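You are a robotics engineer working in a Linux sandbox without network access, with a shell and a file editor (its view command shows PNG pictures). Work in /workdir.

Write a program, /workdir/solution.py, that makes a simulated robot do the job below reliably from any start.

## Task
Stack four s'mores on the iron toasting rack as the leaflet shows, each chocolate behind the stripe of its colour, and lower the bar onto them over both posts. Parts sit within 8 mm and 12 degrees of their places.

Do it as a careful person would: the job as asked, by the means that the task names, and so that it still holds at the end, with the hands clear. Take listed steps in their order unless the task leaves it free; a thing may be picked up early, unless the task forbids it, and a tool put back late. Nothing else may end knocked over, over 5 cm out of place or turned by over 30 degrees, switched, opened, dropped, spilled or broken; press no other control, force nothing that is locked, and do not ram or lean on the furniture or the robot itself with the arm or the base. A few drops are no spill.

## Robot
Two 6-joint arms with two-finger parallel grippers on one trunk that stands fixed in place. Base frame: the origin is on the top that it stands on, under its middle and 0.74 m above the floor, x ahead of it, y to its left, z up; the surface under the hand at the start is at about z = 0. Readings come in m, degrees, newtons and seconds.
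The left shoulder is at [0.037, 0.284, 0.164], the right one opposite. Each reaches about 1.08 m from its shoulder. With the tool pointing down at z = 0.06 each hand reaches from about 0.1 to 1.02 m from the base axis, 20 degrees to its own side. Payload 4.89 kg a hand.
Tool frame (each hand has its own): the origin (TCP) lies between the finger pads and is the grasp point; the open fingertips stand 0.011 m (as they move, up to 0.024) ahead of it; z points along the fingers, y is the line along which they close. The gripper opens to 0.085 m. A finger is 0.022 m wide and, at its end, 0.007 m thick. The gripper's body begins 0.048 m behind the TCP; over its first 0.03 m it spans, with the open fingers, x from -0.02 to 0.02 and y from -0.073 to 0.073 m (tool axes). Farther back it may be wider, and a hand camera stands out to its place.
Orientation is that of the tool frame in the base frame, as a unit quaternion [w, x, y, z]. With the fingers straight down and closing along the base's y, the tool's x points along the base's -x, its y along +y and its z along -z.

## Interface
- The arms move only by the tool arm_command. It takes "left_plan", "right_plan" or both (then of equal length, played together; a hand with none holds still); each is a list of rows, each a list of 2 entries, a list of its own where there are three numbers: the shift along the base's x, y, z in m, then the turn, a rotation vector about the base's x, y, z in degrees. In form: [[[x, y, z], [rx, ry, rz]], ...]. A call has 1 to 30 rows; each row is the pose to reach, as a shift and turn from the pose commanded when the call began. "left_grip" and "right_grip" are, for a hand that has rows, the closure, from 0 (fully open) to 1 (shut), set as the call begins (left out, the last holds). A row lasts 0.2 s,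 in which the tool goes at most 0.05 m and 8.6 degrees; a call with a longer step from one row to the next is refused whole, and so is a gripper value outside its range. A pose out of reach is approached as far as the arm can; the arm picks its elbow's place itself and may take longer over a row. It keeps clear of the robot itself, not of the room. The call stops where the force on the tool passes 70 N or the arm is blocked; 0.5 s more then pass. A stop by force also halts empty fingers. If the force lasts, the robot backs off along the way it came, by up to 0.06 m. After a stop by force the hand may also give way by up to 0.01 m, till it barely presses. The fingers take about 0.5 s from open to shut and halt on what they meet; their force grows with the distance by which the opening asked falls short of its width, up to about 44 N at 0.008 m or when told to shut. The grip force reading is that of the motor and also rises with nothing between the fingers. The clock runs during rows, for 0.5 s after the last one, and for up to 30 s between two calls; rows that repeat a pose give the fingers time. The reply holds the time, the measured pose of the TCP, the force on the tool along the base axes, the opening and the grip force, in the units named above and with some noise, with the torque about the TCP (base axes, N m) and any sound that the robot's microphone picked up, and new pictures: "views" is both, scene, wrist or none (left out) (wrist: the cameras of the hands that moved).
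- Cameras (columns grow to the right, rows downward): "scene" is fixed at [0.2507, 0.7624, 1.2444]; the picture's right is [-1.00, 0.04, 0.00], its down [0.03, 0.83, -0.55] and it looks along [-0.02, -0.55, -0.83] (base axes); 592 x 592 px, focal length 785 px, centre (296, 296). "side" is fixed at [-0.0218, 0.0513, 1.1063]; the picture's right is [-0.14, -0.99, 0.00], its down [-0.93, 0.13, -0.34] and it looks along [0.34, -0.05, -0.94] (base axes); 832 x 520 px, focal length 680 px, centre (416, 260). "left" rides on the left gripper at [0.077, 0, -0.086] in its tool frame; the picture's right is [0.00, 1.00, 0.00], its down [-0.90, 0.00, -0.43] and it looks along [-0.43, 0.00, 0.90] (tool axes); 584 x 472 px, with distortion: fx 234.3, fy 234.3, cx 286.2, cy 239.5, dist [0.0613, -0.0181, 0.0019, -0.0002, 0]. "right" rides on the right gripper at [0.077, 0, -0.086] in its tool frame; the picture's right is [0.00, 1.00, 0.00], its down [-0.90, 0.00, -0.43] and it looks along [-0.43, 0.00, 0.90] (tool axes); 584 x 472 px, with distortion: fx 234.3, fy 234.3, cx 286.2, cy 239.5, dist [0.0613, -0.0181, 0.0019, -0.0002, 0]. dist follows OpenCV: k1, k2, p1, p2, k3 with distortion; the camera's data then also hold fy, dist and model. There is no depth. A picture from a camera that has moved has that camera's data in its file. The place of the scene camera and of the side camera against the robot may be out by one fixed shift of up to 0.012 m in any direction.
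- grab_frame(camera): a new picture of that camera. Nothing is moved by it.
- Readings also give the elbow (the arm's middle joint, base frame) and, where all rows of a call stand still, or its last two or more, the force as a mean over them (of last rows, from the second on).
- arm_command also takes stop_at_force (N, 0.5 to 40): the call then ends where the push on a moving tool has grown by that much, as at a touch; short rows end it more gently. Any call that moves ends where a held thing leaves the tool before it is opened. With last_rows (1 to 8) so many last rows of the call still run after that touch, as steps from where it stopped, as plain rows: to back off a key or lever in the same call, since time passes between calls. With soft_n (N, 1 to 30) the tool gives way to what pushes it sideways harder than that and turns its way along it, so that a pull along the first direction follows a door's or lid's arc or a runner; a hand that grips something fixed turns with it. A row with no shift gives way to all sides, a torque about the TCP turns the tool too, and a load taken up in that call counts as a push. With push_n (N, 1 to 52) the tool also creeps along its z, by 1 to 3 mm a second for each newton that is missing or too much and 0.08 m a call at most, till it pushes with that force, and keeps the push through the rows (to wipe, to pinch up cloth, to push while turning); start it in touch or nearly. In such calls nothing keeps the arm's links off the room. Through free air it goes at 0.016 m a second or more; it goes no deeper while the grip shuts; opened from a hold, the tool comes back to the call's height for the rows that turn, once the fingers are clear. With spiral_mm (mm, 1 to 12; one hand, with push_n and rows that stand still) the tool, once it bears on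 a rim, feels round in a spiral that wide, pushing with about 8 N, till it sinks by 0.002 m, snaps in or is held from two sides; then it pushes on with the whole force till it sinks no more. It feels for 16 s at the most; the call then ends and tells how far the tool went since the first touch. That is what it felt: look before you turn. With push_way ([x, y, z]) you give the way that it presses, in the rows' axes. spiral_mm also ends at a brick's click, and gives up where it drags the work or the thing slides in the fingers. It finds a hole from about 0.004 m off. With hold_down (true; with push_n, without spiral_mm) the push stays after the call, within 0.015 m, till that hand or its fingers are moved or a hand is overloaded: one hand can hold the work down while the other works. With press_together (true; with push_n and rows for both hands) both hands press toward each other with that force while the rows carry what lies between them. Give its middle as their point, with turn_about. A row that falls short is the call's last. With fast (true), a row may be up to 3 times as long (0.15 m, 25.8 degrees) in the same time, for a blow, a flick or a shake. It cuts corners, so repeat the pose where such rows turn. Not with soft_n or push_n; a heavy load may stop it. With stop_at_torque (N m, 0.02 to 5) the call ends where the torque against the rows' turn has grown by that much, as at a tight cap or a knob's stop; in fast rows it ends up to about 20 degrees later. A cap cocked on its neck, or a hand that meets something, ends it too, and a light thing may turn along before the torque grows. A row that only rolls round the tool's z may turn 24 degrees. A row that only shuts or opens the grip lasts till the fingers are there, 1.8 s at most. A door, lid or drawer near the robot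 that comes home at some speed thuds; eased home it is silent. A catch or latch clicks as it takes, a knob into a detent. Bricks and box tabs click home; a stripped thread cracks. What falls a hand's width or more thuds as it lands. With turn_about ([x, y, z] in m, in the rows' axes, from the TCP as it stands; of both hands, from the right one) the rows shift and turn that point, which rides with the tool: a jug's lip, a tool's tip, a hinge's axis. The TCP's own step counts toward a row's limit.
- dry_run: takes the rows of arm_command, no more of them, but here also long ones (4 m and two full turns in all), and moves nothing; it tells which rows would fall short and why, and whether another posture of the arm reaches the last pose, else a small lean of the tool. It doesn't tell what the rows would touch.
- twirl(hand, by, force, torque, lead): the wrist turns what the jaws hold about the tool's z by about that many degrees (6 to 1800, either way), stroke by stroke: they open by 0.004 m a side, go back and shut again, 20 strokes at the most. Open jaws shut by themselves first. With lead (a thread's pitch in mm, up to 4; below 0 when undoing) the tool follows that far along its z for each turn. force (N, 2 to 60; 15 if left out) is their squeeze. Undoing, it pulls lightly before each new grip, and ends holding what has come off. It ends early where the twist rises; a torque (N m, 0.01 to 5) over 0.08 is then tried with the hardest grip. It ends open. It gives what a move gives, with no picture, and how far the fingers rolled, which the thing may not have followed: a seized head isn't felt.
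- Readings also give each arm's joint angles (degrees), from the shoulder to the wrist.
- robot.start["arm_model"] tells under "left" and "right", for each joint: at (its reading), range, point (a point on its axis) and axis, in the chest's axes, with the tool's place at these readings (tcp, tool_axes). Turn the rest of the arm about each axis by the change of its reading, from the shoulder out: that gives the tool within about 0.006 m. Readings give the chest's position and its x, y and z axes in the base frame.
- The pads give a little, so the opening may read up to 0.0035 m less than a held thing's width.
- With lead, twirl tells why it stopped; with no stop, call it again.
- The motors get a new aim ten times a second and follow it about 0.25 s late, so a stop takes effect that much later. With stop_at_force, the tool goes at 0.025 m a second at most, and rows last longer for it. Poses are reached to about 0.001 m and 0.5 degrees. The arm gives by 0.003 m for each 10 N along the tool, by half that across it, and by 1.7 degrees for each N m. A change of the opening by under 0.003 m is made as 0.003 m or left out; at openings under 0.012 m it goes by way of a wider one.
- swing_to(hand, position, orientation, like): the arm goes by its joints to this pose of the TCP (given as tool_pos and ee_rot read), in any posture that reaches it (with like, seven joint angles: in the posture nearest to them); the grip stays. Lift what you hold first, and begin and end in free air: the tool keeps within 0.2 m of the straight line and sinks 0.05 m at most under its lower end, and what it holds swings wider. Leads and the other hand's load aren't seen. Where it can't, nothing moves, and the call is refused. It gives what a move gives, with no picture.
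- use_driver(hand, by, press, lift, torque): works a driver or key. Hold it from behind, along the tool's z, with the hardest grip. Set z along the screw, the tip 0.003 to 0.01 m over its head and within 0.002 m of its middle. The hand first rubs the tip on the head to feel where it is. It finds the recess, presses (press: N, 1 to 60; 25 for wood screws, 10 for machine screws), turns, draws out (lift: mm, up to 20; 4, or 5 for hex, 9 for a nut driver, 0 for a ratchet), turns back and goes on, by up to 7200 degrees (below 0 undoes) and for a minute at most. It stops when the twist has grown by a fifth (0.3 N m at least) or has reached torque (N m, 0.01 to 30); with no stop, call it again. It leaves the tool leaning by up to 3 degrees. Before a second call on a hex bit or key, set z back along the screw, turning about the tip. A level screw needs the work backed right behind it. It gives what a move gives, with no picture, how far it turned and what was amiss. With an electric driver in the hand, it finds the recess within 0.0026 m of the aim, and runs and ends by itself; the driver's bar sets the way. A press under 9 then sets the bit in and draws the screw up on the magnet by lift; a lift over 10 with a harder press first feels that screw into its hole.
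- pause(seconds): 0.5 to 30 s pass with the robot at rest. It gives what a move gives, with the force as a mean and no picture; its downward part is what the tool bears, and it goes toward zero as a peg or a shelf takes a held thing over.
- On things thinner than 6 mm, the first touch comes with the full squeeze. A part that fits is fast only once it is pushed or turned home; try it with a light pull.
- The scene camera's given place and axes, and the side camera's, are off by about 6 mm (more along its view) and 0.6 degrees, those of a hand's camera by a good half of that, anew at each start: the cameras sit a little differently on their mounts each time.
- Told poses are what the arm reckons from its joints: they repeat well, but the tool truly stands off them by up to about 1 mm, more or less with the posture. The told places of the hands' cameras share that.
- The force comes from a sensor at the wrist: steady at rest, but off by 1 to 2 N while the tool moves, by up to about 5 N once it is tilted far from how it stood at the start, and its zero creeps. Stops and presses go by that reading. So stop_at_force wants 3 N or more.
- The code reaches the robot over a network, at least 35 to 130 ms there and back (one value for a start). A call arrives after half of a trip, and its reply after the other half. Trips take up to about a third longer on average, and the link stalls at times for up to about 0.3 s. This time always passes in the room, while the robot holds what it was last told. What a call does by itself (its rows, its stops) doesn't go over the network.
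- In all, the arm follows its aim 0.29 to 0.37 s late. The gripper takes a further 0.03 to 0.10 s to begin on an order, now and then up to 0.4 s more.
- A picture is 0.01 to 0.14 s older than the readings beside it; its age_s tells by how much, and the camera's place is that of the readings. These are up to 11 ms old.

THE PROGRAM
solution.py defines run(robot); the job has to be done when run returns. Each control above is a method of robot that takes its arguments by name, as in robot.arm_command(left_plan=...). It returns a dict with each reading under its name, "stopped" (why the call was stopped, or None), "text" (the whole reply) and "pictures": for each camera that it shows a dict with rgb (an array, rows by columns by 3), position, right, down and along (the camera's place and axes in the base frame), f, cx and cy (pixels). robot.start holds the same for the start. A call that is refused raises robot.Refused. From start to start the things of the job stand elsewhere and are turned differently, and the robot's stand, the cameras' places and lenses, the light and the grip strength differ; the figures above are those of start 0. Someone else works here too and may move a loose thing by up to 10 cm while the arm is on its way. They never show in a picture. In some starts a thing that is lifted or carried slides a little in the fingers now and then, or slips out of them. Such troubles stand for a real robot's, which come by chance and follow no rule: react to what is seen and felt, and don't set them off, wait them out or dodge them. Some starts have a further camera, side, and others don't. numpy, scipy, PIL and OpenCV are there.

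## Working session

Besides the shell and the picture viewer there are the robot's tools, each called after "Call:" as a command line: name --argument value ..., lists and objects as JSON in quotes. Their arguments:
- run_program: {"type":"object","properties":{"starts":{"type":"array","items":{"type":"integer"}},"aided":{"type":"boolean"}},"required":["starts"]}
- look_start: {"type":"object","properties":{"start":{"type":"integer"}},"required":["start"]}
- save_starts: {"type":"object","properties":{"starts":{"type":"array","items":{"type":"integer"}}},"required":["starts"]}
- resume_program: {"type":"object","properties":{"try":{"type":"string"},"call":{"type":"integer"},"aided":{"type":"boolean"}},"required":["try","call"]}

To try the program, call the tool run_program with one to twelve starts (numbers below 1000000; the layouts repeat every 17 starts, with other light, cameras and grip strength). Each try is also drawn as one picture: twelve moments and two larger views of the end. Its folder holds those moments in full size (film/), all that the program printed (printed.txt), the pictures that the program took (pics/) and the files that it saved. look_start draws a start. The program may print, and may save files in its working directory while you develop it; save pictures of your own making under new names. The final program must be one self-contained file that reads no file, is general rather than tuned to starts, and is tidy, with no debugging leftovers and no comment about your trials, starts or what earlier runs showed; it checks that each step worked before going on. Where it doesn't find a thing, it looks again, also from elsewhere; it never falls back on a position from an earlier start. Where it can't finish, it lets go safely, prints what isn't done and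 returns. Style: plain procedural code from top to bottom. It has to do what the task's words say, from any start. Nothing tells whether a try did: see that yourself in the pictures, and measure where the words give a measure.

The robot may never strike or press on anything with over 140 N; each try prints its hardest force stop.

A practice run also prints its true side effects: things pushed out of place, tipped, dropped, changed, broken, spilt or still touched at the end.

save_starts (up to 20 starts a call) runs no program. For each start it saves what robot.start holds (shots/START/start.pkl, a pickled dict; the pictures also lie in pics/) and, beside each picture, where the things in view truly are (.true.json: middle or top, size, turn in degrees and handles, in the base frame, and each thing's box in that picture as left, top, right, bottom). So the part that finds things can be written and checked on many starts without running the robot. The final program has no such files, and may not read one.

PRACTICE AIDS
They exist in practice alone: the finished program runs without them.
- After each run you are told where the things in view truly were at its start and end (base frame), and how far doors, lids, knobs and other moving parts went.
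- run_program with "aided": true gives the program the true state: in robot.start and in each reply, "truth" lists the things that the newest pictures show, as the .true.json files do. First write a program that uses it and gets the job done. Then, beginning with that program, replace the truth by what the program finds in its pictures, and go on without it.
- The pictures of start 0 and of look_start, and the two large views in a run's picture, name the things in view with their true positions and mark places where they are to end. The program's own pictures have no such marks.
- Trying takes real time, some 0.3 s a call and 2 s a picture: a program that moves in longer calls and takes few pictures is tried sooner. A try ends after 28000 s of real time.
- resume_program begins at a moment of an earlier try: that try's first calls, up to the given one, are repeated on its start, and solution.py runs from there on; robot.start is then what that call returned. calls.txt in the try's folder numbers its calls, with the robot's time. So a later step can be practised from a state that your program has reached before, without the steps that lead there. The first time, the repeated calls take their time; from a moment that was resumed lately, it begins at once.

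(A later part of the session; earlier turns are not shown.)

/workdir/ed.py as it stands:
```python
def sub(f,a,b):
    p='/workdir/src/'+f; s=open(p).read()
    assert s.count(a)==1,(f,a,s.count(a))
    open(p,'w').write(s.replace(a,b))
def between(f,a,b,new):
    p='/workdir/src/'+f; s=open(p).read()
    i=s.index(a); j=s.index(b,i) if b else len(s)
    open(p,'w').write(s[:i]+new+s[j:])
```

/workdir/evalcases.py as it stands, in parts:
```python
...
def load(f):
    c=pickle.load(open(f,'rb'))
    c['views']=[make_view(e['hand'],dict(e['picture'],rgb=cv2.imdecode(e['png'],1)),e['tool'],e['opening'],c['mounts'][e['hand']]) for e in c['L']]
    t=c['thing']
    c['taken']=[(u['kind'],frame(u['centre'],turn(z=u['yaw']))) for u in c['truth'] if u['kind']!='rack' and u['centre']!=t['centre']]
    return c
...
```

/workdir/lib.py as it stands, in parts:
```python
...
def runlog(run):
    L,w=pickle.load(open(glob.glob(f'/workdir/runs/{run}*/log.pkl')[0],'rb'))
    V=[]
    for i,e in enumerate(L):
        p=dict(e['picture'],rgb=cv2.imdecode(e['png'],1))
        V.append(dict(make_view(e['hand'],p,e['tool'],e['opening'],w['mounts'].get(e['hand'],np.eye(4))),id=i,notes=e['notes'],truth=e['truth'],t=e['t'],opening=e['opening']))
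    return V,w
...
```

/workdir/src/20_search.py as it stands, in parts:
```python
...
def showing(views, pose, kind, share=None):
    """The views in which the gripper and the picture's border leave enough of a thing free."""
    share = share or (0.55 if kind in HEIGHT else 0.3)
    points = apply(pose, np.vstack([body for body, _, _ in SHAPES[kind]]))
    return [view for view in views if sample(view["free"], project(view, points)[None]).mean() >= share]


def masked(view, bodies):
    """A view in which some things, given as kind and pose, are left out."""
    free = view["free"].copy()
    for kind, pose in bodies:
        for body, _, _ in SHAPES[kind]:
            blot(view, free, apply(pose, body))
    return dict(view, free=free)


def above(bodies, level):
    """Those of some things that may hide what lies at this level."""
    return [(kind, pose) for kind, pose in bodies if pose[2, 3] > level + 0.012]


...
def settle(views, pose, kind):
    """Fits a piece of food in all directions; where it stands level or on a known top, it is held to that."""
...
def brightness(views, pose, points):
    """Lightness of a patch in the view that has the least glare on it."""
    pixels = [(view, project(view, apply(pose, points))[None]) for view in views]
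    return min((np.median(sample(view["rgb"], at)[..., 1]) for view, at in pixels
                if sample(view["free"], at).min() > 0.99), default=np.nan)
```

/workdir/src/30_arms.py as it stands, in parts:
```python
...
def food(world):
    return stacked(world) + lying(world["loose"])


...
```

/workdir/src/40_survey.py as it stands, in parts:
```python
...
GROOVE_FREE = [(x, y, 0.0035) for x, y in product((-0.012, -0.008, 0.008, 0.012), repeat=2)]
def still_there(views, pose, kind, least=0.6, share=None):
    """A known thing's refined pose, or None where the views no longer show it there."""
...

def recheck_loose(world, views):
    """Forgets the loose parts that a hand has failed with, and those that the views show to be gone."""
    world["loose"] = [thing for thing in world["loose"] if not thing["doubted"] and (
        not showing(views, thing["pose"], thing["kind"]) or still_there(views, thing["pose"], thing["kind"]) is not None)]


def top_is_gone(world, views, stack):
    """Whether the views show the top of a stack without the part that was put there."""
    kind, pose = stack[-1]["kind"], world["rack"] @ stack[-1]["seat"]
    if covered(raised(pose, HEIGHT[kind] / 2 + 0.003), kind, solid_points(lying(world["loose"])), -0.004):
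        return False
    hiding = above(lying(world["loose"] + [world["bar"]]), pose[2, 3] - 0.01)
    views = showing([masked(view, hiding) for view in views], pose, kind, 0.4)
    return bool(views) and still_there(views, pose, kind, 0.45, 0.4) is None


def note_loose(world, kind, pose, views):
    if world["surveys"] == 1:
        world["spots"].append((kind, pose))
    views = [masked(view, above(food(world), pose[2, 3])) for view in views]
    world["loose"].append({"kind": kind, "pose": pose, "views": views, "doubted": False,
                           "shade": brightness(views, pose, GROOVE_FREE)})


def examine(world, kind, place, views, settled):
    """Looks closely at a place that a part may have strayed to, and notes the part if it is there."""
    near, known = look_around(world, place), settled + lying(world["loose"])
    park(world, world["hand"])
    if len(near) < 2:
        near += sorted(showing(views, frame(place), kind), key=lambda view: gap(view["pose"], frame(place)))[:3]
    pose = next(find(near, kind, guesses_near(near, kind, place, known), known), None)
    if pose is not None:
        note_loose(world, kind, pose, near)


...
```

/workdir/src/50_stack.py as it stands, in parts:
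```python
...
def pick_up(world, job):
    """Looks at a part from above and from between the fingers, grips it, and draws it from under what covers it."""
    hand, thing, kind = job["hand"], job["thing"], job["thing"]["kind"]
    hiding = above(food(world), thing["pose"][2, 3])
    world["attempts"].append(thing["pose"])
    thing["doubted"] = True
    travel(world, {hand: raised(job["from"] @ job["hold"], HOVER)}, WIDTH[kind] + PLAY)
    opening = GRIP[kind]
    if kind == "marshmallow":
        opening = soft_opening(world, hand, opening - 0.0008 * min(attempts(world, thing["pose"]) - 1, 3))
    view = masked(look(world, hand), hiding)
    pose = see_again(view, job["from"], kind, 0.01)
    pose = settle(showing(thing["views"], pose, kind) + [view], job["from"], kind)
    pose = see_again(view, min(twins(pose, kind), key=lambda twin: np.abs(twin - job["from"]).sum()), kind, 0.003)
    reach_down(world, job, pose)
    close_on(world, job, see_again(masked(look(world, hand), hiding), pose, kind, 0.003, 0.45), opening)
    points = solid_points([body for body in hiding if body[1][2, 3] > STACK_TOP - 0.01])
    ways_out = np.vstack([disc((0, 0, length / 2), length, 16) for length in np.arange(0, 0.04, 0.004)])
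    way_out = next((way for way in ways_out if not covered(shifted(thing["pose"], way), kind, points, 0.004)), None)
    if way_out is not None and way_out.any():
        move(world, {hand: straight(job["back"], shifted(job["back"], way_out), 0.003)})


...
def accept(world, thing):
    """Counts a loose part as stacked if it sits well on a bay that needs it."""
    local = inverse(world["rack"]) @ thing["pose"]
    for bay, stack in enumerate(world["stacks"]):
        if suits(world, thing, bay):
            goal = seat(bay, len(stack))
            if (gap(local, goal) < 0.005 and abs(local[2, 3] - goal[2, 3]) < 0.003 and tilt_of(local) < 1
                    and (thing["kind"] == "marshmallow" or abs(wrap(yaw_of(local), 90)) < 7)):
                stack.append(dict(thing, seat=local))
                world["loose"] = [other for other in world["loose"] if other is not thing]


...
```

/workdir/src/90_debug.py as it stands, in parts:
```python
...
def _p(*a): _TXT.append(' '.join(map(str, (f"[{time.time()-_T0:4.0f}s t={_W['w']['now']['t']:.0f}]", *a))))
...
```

```bash
cd /workdir && cat src/60_bar.py src/70_run.py src/90_debug.py exp/inject.py lib.py ed.py story.py
```

```text
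# ---------------------------------------------------------------- the bar

CAMERA_AT = np.array([0.077, 0, -0.086])
ENDS = np.array([(x, 0, 0) for x in POSTS])
# Shifts along and across the rack at which the eyes are offered to the posts, one after the other.
OFFERS = ((0, 0), (0, 0.002), (0, -0.002), (0.002, 0), (-0.002, 0), (0.002, 0.002), (-0.002, -0.002),
          (0.002, -0.002), (-0.002, 0.002))


def overhead(pose, level, side):
    """The tool's pose with the camera straight above the rack or the bar, which lies across the picture."""
    axes = pointing_down(yaw_of(pose) + side)
    return frame(pose[:3, 3] + (0, 0, level + 0.21) - axes @ CAMERA_AT, axes)


def ends_off(pose, goal):
    """How far each end of the bar is from its goal, in the goal's axes."""
    return apply(inverse(goal) @ pose, ENDS) - ENDS


def plan_bar(world, goal):
    """The easiest way to take the bar to a pose, with both ends of the way seen from the same side."""
    bar, points, jobs = world["bar"], obstacles(world, world["bar"]), []
    if bar["pose"] is None:
        raise Trouble("the bar is not to be seen")
    for hand, lean, side, start in product(SIDE, LEANS[:5], (90, -90), twins(bar["pose"], "bar")):
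        end = max(twins(goal, "bar"), key=lambda twin: twin[:3, 0] @ start[:3, 0])
        grip = hold("bar", lean)
        cost = sum(burden(world, hand, pose @ grip, "bar", points) + strain(hand, overhead(pose, EYE_TOP, side))
                   for pose in (start, end))
        jobs.append({"thing": bar, "hand": hand, "hold": grip, "from": start, "to": end, "side": side, "cost": cost})
    for job in sorted(jobs, key=lambda job: job["cost"]):
        if job["cost"] < np.inf and can_do(world, job):
            return job
    raise Trouble("neither arm can carry the bar")


def see_eyes(view, pose):
    """The bar's pose as the holes of its eyes tell it."""
    seen = fit_pose([view], pose, SHAPES["bar"], (0.003, 0.003, 0, 0, 0, 1))
    seen = fit_pose([view], seen, SHAPES["eyes"], (0.002, 0.002, 0.001, 0, 0, 0.5), (3, 2, 2))
    if likeness(view, seen, "bar") < 0.55 or gap(seen, pose) > 0.005:
        raise Trouble("the bar is not where it was")
    return raised(seen, pose[2, 3] - seen[2, 3])


def pick_up_bar(world, job):
    """Grips the bar by its handle."""
    hand, nominal = job["hand"], job["hold"]
    view, = look_from(world, {hand: overhead(job["from"], EYE_TOP, job["side"])})
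    pose = see_eyes(view, job["from"])
    travel(world, {hand: raised(pose @ nominal, HOVER)}, WIDTH["bar"] + PLAY)
    see_again(look(world, hand), pose, "bar", 0.004)
    reach_down(world, job, pose)
    see_again(look(world, hand), pose, "bar", 0.004)
    close_on(world, job, pose, GRIP["bar"])
    # The flat pads square the handle up, so of its turns in the hand only that about the closing line is left.
    pitch = turn_of(job["hold"][:3, :3] @ nominal[:3, :3].T)[1]
    job["hold"] = frame(job["hold"][:3, 3] * (1, 0, 1), turn(y=pitch) @ nominal[:3, :3])


def bar_off(world, job, goal):
    return ends_off(tool_pose(world, job["hand"]) @ inverse(job["hold"]), goal)


def thread(world, job, rack):
    """Feels both eyes onto the posts. An eye that lands on a tip stops the hand or tilts it."""
    hand = job["hand"]
    for shift in OFFERS:
        above = raised(rack @ frame((*shift, 0)), POST_TOP + 0.006)
        if lower(world, hand, above @ job["hold"]) > 0.003:
            raise Trouble("the bar met something above the posts")
        for _ in range(6):
            if np.abs(bar_off(world, job, above)[:, :2]).max() > 0.0007:
                follow(world, {hand: [above @ job["hold"]] * 2})
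        lower(world, hand, raised(tool_pose(world, hand), -0.016))
        if bar_off(world, job, rack)[:, 2].max() < POST_TOP - 0.007:
            return
        lift(world, hand, 0.016)
    raise Trouble("the eyes do not go over the posts")


def put_bar_on(world):
    """Lowers the bar over both posts onto the s'mores."""
    job = plan_bar(world, raised(world["rack"], STACK_TOP))
    hand = job["hand"]
    view, = look_from(world, {hand: overhead(job["to"], POST_TOP - STACK_TOP, job["side"])})
    rack = max(twins(see_rack(world, view), "bar"), key=lambda twin: twin[:3, 0] @ job["to"][:3, 0])
    pick_up_bar(world, job)
    view = carry(world, job, raised(rack, STACK_TOP))
    see_rack(world, view, [("bar", view["tool"] @ inverse(job["hold"]))])
    thread(world, job, rack)
    tool = tool_pose(world, hand)
    lower(world, hand, raised(tool, STACK_TOP - bar_off(world, job, rack)[:, 2].mean()))
    world["bar"]["pose"] = raised(rack, STACK_TOP)
    let_go(world, job)


def put_bar_aside(world):
    """Takes the bar off the rack and lays it where it lay at first."""
    job = plan_bar(world, world["bar_home"])
    pick_up_bar(world, job)
    carry(world, job, job["to"])
    lower(world, job["hand"], job["to"] @ job["hold"])
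    world["bar"]["pose"] = job["to"]
    let_go(world, job)


def bar_is_on(world):
    """Whether, seen from above, the bar rests on the four s'mores with a post through each eye."""
    hand, tool = min(((hand, overhead(world["rack"], POST_TOP, side)) for hand, side in product(SIDE, (90, -90))),
                     key=lambda way: strain(*way) + (way[0] != world["hand"]))
    take_turn(world, hand)
    view, = look_from(world, {hand: tool})
    goal = raised(see_rack(world, view), STACK_TOP)
    pose = fit_pose([view], goal, SHAPES["bar"], (0.003, 0.003, 0.003, 0, 0.5, 1))
    return (likeness(view, pose, "bar") > 0.55 and (np.abs(ends_off(pose, goal)) < (0.003, 0.003, 0.005)).all()
            and not [stack.pop() for stack in world["stacks"] if top_is_gone(world, [view], stack)])


# ---------------------------------------------------------------- the job

def clear_hands(world):
    """Puts back what a hand still holds, and takes both hands out of the way."""
    job = world["job"]
    if job and holding(world, job):
        hand, thing = job["hand"], job["thing"]
        path = route(world, hand, tool_pose(world, hand), raised(job["back"], HOVER),
                     loaded_boxes(thing["kind"], job["hold"]), thing)
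        if path and gap(tool_pose(world, hand), job["back"]) > 0.003:
            follow(world, {hand: path})
        lower(world, hand, job["back"])
    if job:
        let_go(world, job)
    for hand in sorted(SIDE, key=lambda hand: hand != world["hand"]):
        park(world, hand)


def next_stage(world):
    """Surveys the table and does the stage that is due; tells whether the job is done."""
    survey(world)
    for thing in sorted(world["loose"], key=lambda thing: thing["pose"][2, 3]):
        accept(world, thing)
    complete = layers_done(world) == len(LAYERS)
    if over_the_bays(world, world["bar"]):
        if complete and bar_is_on(world):
            return True
        put_bar_aside(world)
        return False
    if world["bar_home"] is None:
        world["bar_home"] = world["bar"]["pose"]
    if not complete:
        stack_layer(world)
        return False
    put_bar_on(world)
    return bar_is_on(world)


def run(robot):
    world = {"robot": robot, "now": dict(robot.start), "mounts": {}, "surveys": 0, "hand": "left", "job": None,
             "refused": [], "blocked": [], "attempts": [], "spots": [],
             "rack": None, "leaflet": None, "boards": None, "bar": {"kind": "bar", "pose": None}, "bar_home": None,
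             "loose": [], "stacks": [[] for _ in BAYS], "white_bays": None, "white_above": None}
    done, setbacks = False, (Trouble, robot.Refused, ValueError, cv2.error)
    for _ in range(50):
        try:
            done = done or next_stage(world)
        except setbacks as trouble:
            print(f"Looking again, as {trouble}.")
        try:
            clear_hands(world)
            if done:
                print("The four s'mores are stacked and the bar is on them.")
                return
        except setbacks as trouble:
            print(f"The hands are not clear yet, as {trouble}.")
    print(f"Not done: the bays hold {[len(stack) for stack in world['stacks']]} of {len(LAYERS)} parts each, "
          f"and the bar is {'' if done else 'not '}on.")


# ======== DEVELOPMENT ONLY
import time, pickle, functools, traceback
np.set_printoptions(precision=1, suppress=True, linewidth=200)
_T0 = time.time(); _LOG = []; _W = {}
_print = print; _TXT = []
def _p(*a): _TXT.append(' '.join(map(str, (f"[{time.time()-_T0:4.0f}s t={_W['w']['now']['t']:.0f}]", *a))))
class _Stuck(BaseException): pass
def print(*a):
    if 'injected' not in a[0]: _print(*a)
    _p('!!!', *a)
    _W['same'] = _W.get('same', 0) + 1 if a == _W.get('said') and 'injected' not in a[0] and 'left the tool' not in a[0] else 0
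    _W['said'] = a
    if _W['same'] >= 3: raise _Stuck()
def _f(P): return None if P is None else f"({P[0,3]*1e3:.1f},{P[1,3]*1e3:.1f},{P[2,3]*1e3:.1f} yaw {yaw_of(P):.1f} tilt {tilt_of(P):.0f})"
def _wrap(name, after=None, before=None):
    f = globals()[name]
    def g(*a, **k):
        if before: before(*a, **k)
        try: r = f(*a, **k)
        except (ValueError, cv2.error):
            _p('CRASH', traceback.format_exc()); raise
        if after: after(r, *a, **k)
        return r
    globals()[name] = g
def _truth(P, kind):
    n = {'rack': 'iron', 'cracker': 'graham', 'chocolate': 'choc', 'marshmallow': 'marsh', 'bar': 'bar'}[kind]
    T = [t for t in _W.get('truth') or [] if n in t['name']]
    if not T: return ''
    t = min(T, key=lambda t: np.linalg.norm(P[:3, 3] - t['centre']))
    return f" TRUTH-est {(t['centre']-P[:3,3])*1e3} yaw {wrap(t['yaw']-yaw_of(P),90):.1f} tilt {t['tilt']}"
def _view(r, hand, p, tool, opening, mount):
    r['id'] = len(_LOG)
    w = _W['w']
    _LOG.append(dict(hand=hand, picture={k: v for k, v in p.items() if k != 'rgb'}, png=cv2.imencode('.png', p['rgb'])[1], tool=tool,
                     opening=opening, truth=_W.get('truth'), t=w['now']['t'], notes=[]))
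_wrap('make_view', _view)
def _note(view, *a): _LOG[view['id']]['notes'].append(a)
def _surveyed(r, w):
    if time.time() - _T0 > _LIMIT: raise _Stuck()
    n = len(w['loose']); old = _W.get('loose', [])
    new = [t for t in w['loose'] if not any(np.abs(t['pose'] - o).max() < 0.01 and gap(t['pose'], o) < 0.002 for o in old)]
    _W['loose'] = [t['pose'] for t in w['loose']]
    _p('SURVEY to view', len(_LOG), 'rack', _f(w['rack']), 'bar', _f(w['bar']['pose']), 'leaflet', _f(w['leaflet']), 'white', w['white_bays'], 'stacks', [len(s) for s in w['stacks']], 'loose', n, 'missing', [missing(w, k) for k in HEIGHT], ''.join(f"\n   {t['kind']} {_f(t['pose'])} {t['shade']:.0f}" for t in new))
_RESUME = None; _LIMIT = 5000
def _resume(w):
    if _RESUME and 'w' not in _W:
        import os, glob
        old = pickle.load(open(glob.glob(f"/workdir/runs/{_RESUME}_{os.getcwd().split('_')[-1]}/log.pkl")[0], 'rb'))[1]
        old['spots'] += [(t['kind'], t['pose']) for t in old['loose'] if t.get('strayed') is False]
        w.update({k: v for k, v in old.items() if k in w and k not in ('refused', 'blocked', 'attempts')})
    _W.update(w=w)
_wrap('survey', _surveyed, _resume)
_wrap('examine', lambda r, w, k, p, v, s: _p('EXAMINE', k, p * 1e3, 'view', len(_LOG), 'missing', missing(w, k), _f(w['loose'][-1]['pose']) if w['loose'] else '', _truth(w['loose'][-1]['pose'], k) if w['loose'] else ''))
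_wrap('roomier_pose', lambda r, w, t: _p('DRAG', t['kind'], _f(t['pose']), '->', _f(r)))
_wrap('follow', lambda r, w, p, o=None, **k: 'push_n' in k and _p('  PUSH', r, [(_f(tool_pose(w, h)), _f(q[-1]), w['now'][h + '_force']) for h, q in p.items()], w['now']['text'][:200]))
_wrap('calibrate', lambda r, w, h, v: _p('calibrated', h, w['mounts'][h][:3, 3] * 1e3, turn_of(w['mounts'][h][:3, :3]), _f(w['rack'])))
_wrap('can_do', lambda r, w, j: _p('JOB' if r else 'refused', j['hand'], j['thing']['kind'], _f(j['from']), '-> bay', j.get('bay'), _f(j['to']), 'lean', round(tilt_of(j['hold'])), 'hold', j['hold'][:3, 3] * 1e3))
_wrap('lower', lambda r, w, h, g: _p('  lowered: left %.1f' % (r * 1e3), (w['now']['stopped'] or '')[:60], 'off', (tool_pose(w, h)[:3, 3] - g[:3, 3]) * 1e3, 'F', w['now'][h + '_force'], 'T', w['now'][h + '_wrist_torque']))
_wrap('soft_opening', lambda r, w, h, a: _p('  soft %.1f' % (r * 1e3)))
_wrap('close_on', lambda r, w, j, p, o: _p('  gripped %.1f' % (o * 1e3), w['now'][j['hand'] + '_grip_width'], w['now'][j['hand'] + '_grasp_force'], 'F', w['now'][j['hand'] + '_force']))
_see_again = see_again
def see_again(view, pose, kind, within, least=0.55):
    _note(view, 'again', kind, pose, within)
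    try:
        s = _see_again(view, pose, kind, within, least)
    except Trouble:
        s = slide_to_fit([view], pose, kind, (8, 5, 3, 2))
        _p('  see FAILED', view['id'], (s[:3, 3] - pose[:3, 3]) * 1e3, 'like %.2f' % likeness(view, s, kind), _truth(pose, kind))
        raise
    _p('  see', view['id'], (s[:3, 3] - pose[:3, 3]) * 1e3, 'yaw %.1f like %.2f' % (wrap(yaw_of(s) - yaw_of(pose)), likeness(view, s, kind)), _truth(s, kind))
    return s
def _inhand(r, v, j):
    kind, e = j['thing']['kind'], v['tool'] @ inverse(j['hold']); _note(v, 'hand', kind, e)
    if r is None: _p('  in hand NONE', v['id'], 'like %.2f' % likeness(v, e, kind), _truth(e, kind))
    else: _p('  in hand', v['id'], (r[:3, 3] - e[:3, 3]) @ v['tool'][:3, :3] * 1e3, 'tilt %.1f like %.2f' % (tilt_of(r), likeness(v, r, kind)), 'grip', _W['w']['now'][v['hand'] + '_grasp_force'], _truth(r, kind))
_wrap('see_in_hand', _inhand)
def _rack(w, v, held=()):
    _note(v, 'rack', w['rack'], stacked(w) + list(held)); m = masked(v, stacked(w) + list(held))
    r = fit_pose([m], w['rack'], SHAPES["rack"], (0.0005, 0.0005, 0, 0, 0, 0.1), (4, 3, 2))
    _p('  rack', (r[:3, 3] - w['rack'][:3, 3]) * 1e3, '%.2f like %.2f' % (yaw_of(r) - yaw_of(w['rack']), likeness(m, r, 'rack')))
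_wrap('see_rack', None, _rack)
def _still(r, views, pose, kind, least=0.6, share=None):
    if pose is None: return
    V = showing(views, pose, kind, share); q = quality(V, pose if r is None else r, kind)
    if r is None or q < least + 0.1: _p('  still', kind, _f(pose), 'views', len(V), 'q %.2f of %.2f' % (q, least), 'GONE' if r is None else '')
_wrap('still_there', _still)
_wrap('see_eyes', lambda r, v, p: _p('  eyes', v['id'], ends_off(r, p)[:, :2].ravel() * 1e3, 'like %.2f %.2f' % (likeness(v, r, 'bar'), likeness(v, r, 'eyes'))), lambda v, p: _note(v, 'eyes', p))
_wrap('bar_off', lambda r, w, j, g: (_W.get('off') != str(r)) and (_W.update(off=str(r)) or _p('  bar off', r.ravel() * 1e3)))
_wrap('ends_off', lambda r, p, g: traceback.extract_stack()[-3].name == 'bar_is_on' and _p('  final ends', r.ravel() * 1e3))
_wrap('bar_is_on', lambda r, w: _p('bar_is_on', r))
_run = run
class _Robot:
    def __init__(s, r): s.r = r; s.start = r.start
    def __getattr__(s, n): return getattr(s.r, n)
    def dry_run(s, **k):
        r = s.r.dry_run(**k)
        if 'short' in r['text']: _p('  dry:', r['text'][:230])
        return r
    def grab_frame(s, **k):
        r = s.r.grab_frame(**k); _W['truth'] = r.get('truth')
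        return r
_wrap('holding', lambda r, w, j: r or _p('  not holding', w['now'][j['hand'] + '_grasp_force'], w['now'][j['hand'] + '_grip_width']))
def run(robot):
    robot = _Robot(robot)
    try:
        _run(robot)
    except _Stuck:
        _print('STUCK', [len(s) for s in _W['w']['stacks']])
    except Exception:
        print(traceback.format_exc())
    w = {k: v for k, v in _W['w'].items() if k not in ('robot', 'now', 'job')}
    for t in w['loose'] + sum(w['stacks'], []): t.pop('views', None)
    pickle.dump((_LOG, w), open('log.pkl', 'wb'))
    _p('end')
    open('log.txt', 'w').write('\n'.join(_TXT) + '\n')

_SEED = 2; _FORCE = 0.25
_DROP = {0: (0.25, 1), 1: (0.55, 4), 2: (0.35, 2), 3: (0.55, 4), 4: (0.0, 1)}
_carry = carry
def _rng(world):
    return _W.setdefault('rng', np.random.default_rng(int(abs(world['robot'].start['right_tool_pos'][0]) * 1e5) + int(world['robot'].start['pictures']['left']['rgb'].sum()) + _SEED))
def carry(world, job, goal):
    rng = _rng(world)
    hand, thing = job['hand'], job['thing']
    n = _W.setdefault('drops', {}); key = layers_done(world)
    if rng.random() > _DROP[key][0] or n.get(key, 0) >= _DROP[key][1]: return _carry(world, job, goal)
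    n[key] = n.get(key, 0) + 1
    path = route(world, hand, tool_pose(world, hand), raised(goal @ job["hold"], HOVER), loaded_boxes(thing["kind"], job["hold"]), thing)
    if not path or len(path) < 6: return _carry(world, job, goal)
    k = int(rng.integers(4, len(path)))
    follow(world, {hand: path[:k]})
    follow(world, {hand: (path[k:] + path[-1:] * 3)[:3]}, WIDTH[thing['kind']] + 0.007)
    _p('INJECT', thing['kind'], k, len(path), _f(tool_pose(world, hand)))
    set_fingers(world, hand, WIDTH[thing['kind']] + PLAY)
    raise Trouble('injected drop')
_next_job = next_job
def next_job(world, things, layer):
    if len(things) == 1 and strayed(world, things[0]['kind'], things[0]['pose']) and _rng(world).random() < _FORCE:
        _p('INJECT forced drag'); return None
    return _next_job(world, things, layer)
import glob
for _f in sorted(glob.glob('/workdir/src/[0-8]*.py')): exec(compile(open(_f).read(),_f,'exec'))
import dev,mont,time,pickle
np.set_printoptions(precision=2,suppress=True,linewidth=170)
def tool(S,h): q=S[h+'_ee_rot']; return frame(S[h+'_tool_pos'],Rotation.from_quat([*q[1:],q[0]]).as_matrix())
CAL=pickle.load(open('/workdir/cal.pkl','rb'))
def data(calibrated=True,only=None):
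    for s,f in dev.runs():
        if (calibrated and s<30) or (only and s not in only): continue
        st,L,T=dev.getlog(f)
        V=[dict(make_view(h,p,tool(S,h),S[h+'_grip_width'],CAL[s,h][0] if calibrated else np.eye(4)),tag=tag,hand=h) for tag,h,S,p,tr in L]
        yield s,V,T
def draw(v,pose,shape,im=None,k=1,col=(255,0,0)):
    if im is None: im=cv2.resize(v['rgb'].astype(np.uint8),None,fx=k,fy=k,interpolation=cv2.INTER_CUBIC)
    for b,_,sp in shape:
        p,n=outline(v,pose,b,sp/2)
        for q in (project(v,apply(pose,p))+0.5)*k-0.5: cv2.circle(im,tuple(np.round(q).astype(int)),0,col,-1)
    return im
def patch(v,pose,z,hx,hy,res):
    g=np.stack(np.meshgrid(np.arange(-hx,hx,res),-np.arange(-hy,hy,res),[z]),-1)[:,:,0]
    return sample(v['rgb'],project(v,apply(pose,g))).clip(0,255).astype(np.uint8)
def crop(v,pose,shape,half=50,k=3):
    im=draw(v,pose,shape,k=k); c=(project(v,pose[:3,3])*k).astype(int); h=half*k
    im=cv2.copyMakeBorder(im,h,h,h,h,0); c=np.clip(c,0,[584*k,472*k]); return im[c[1]:c[1]+2*h,c[0]:c[0]+2*h,::-1].copy()
def runlog(run):
    L,w=pickle.load(open(glob.glob(f'/workdir/runs/{run}*/log.pkl')[0],'rb'))
    V=[]
    for i,e in enumerate(L):
        p=dict(e['picture'],rgb=cv2.imdecode(e['png'],1))
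        V.append(dict(make_view(e['hand'],p,e['tool'],e['opening'],w['mounts'].get(e['hand'],np.eye(4))),id=i,notes=e['notes'],truth=e['truth'],t=e['t'],opening=e['opening']))
    return V,w
def sheet(ims,cols,out='v/a.png',k=1):
    ims=list(ims)+[np.zeros_like(ims[0])]*(-len(ims)%cols)
    im=np.vstack([np.hstack(ims[i:i+cols]) for i in range(0,len(ims),cols)])
    cv2.imwrite(out,cv2.resize(im,None,fx=k,fy=k,interpolation=cv2.INTER_AREA))
def bgr(v): return v['rgb'].astype(np.uint8)[:,:,::-1]
def sub(f,a,b):
    p='/workdir/src/'+f; s=open(p).read()
    assert s.count(a)==1,(f,a,s.count(a))
    open(p,'w').write(s.replace(a,b))
def between(f,a,b,new):
    p='/workdir/src/'+f; s=open(p).read()
    i=s.index(a); j=s.index(b,i) if b else len(s)
    open(p,'w').write(s[:i]+new+s[j:])
import sys,re,glob
def story(run,tail=None,full=False):
    L=open(glob.glob(f'/workdir/runs/{run}*/log.txt')[0]).read().split('\n'); out=[]
    for l in L:
        l=re.sub(r'^\[ *\d+s t=(\d+)\]',r'\1',l)
        if 'SURVEY' in l: l=re.sub(r'rack \(.*?\) bar (\(.*?\)|None) leaflet .*? stacks',r'bar \1 stacks',l)
        if full or re.search('JOB|refused|EXAMINE|DRAG|INJECT|!!!|SURVEY|^   (cracker|choc|marsh)|FAILED|CRASH|GONE',l): out.append(l.replace('Looking again, as ','')[:190])
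    return out
if __name__=='__main__':
    o=story(sys.argv[1],full=len(sys.argv)>4); a,b=float(sys.argv[2]),float(sys.argv[3]); t=0
    for l in o:
        m=re.match(r'(\d+) ',l)
        if m: t=int(m.group(1))
        if a<=t<=b: print(l)
```

```bash
cd /workdir && cp -r src src_bak4 && cat > /tmp/a.py <<'EOF'
from ed import *
sub('20_search.py','''    free = view["free"].copy()
    for kind, pose in bodies:''','''    free = view["free"].copy() if bodies else view["free"]
    for kind, pose in bodies:''')
between('40_survey.py','def recheck_loose','def top_is_gone','''def recheck_loose(world, views):
    """Forgets the loose parts that a hand has failed with, and those that the views show to be gone."""
    world["loose"] = [thing for thing in world["loose"] if not thing["doubted"]
                      and (not showing(views, thing["pose"], thing["kind"])
                           or still_there(views, thing["pose"], thing["kind"]) is not None)]


''')
between('40_survey.py','def note_loose','def examine','''def note_loose(world, kind, pose, views):
    if world["surveys"] == 1:
        world["spots"].append((kind, pose))
    hiding, views = above(food(world), pose[2, 3]), showing(views, pose, kind)
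    shade = brightness([masked(view, hiding) for view in views], pose, GROOVE_FREE)
    world["loose"].append({"kind": kind, "pose": pose, "views": views, "shade": shade, "doubted": False})


''')
sub('50_stack.py','''    pose = settle(showing(thing["views"], pose, kind) + [view], job["from"], kind)
''','''    earlier = showing([masked(other, hiding) for other in thing["views"]], pose, kind)
    pose = settle(earlier + [view], job["from"], kind)
''')
sub('50_stack.py','''stack.append(dict(thing, seat=local))''','''stack.append({"kind": thing["kind"], "seat": local})''')
sub('90_debug.py','''    _LOG.append(dict(hand=hand, picture={k: v for k, v in p.items() if k != 'rgb'}, png=cv2.imencode('.png', p['rgb'])[1], tool=tool,''','''    png = cv2.imencode('.png', p['rgb'])[1].tobytes()
    with open('log.bin', 'ab') as f: at = f.tell(); f.write(png)
    _LOG.append(dict(hand=hand, picture={k: v for k, v in p.items() if k != 'rgb'}, at=(at, len(png)), tool=tool,''')
sub('90_debug.py','''    _p('end')
''','''    import resource; _p('end', 'max MB', resource.getrusage(0).ru_maxrss // 1000, 'cpu', time.process_time())
''')
s=open('lib.py').read()
s=s.replace('''    L,w=pickle.load(open(glob.glob(f'/workdir/runs/{run}*/log.pkl')[0],'rb'))
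    V=[]
    for i,e in enumerate(L):
        p=dict(e['picture'],rgb=cv2.imdecode(e['png'],1))
''','''    path=glob.glob(f'/workdir/runs/{run}*/log.pkl')[0]
    L,w=pickle.load(open(path,'rb'))
    V=[]
    for i,e in enumerate(L):
        if only is not None and not only(i,e): V.append(None); continue
        if 'at' in e:
            f=open(path[:-3]+'bin','rb'); f.seek(e['at'][0]); e['png']=np.frombuffer(f.read(e['at'][1]),np.uint8)
        p=dict(e['picture'],rgb=cv2.imdecode(e['png'],1))
''').replace('def runlog(run):','def runlog(run,only=None):')
open('lib.py','w').write(s)
EOF
python3 - < /tmp/a.py && ./build.sh; grep -n "thing\[\"shade\"\]\|\"shade\"" src/*.py; du -sh runs; df -h /workdir | tail -1; free -m
```

```text
1709 solution.py
src/40_survey.py:99:    world["loose"].append({"kind": kind, "pose": pose, "views": views, "shade": shade, "doubted": False})
src/40_survey.py:131:    shades = sorted(thing["shade"] for thing in world["loose"] if thing["kind"] == "chocolate")
src/50_stack.py:25:    return world["white_above"] is not None and (thing["shade"] > world["white_above"]) == world["white_bays"][bay]
4.2G	runs
/dev/vda        252G  6.0G   76G   8% /
               total        used        free      shared  buff/cache   available
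Mem:            3984         327        3131          13         751        3657
Swap:              0           0           0
```

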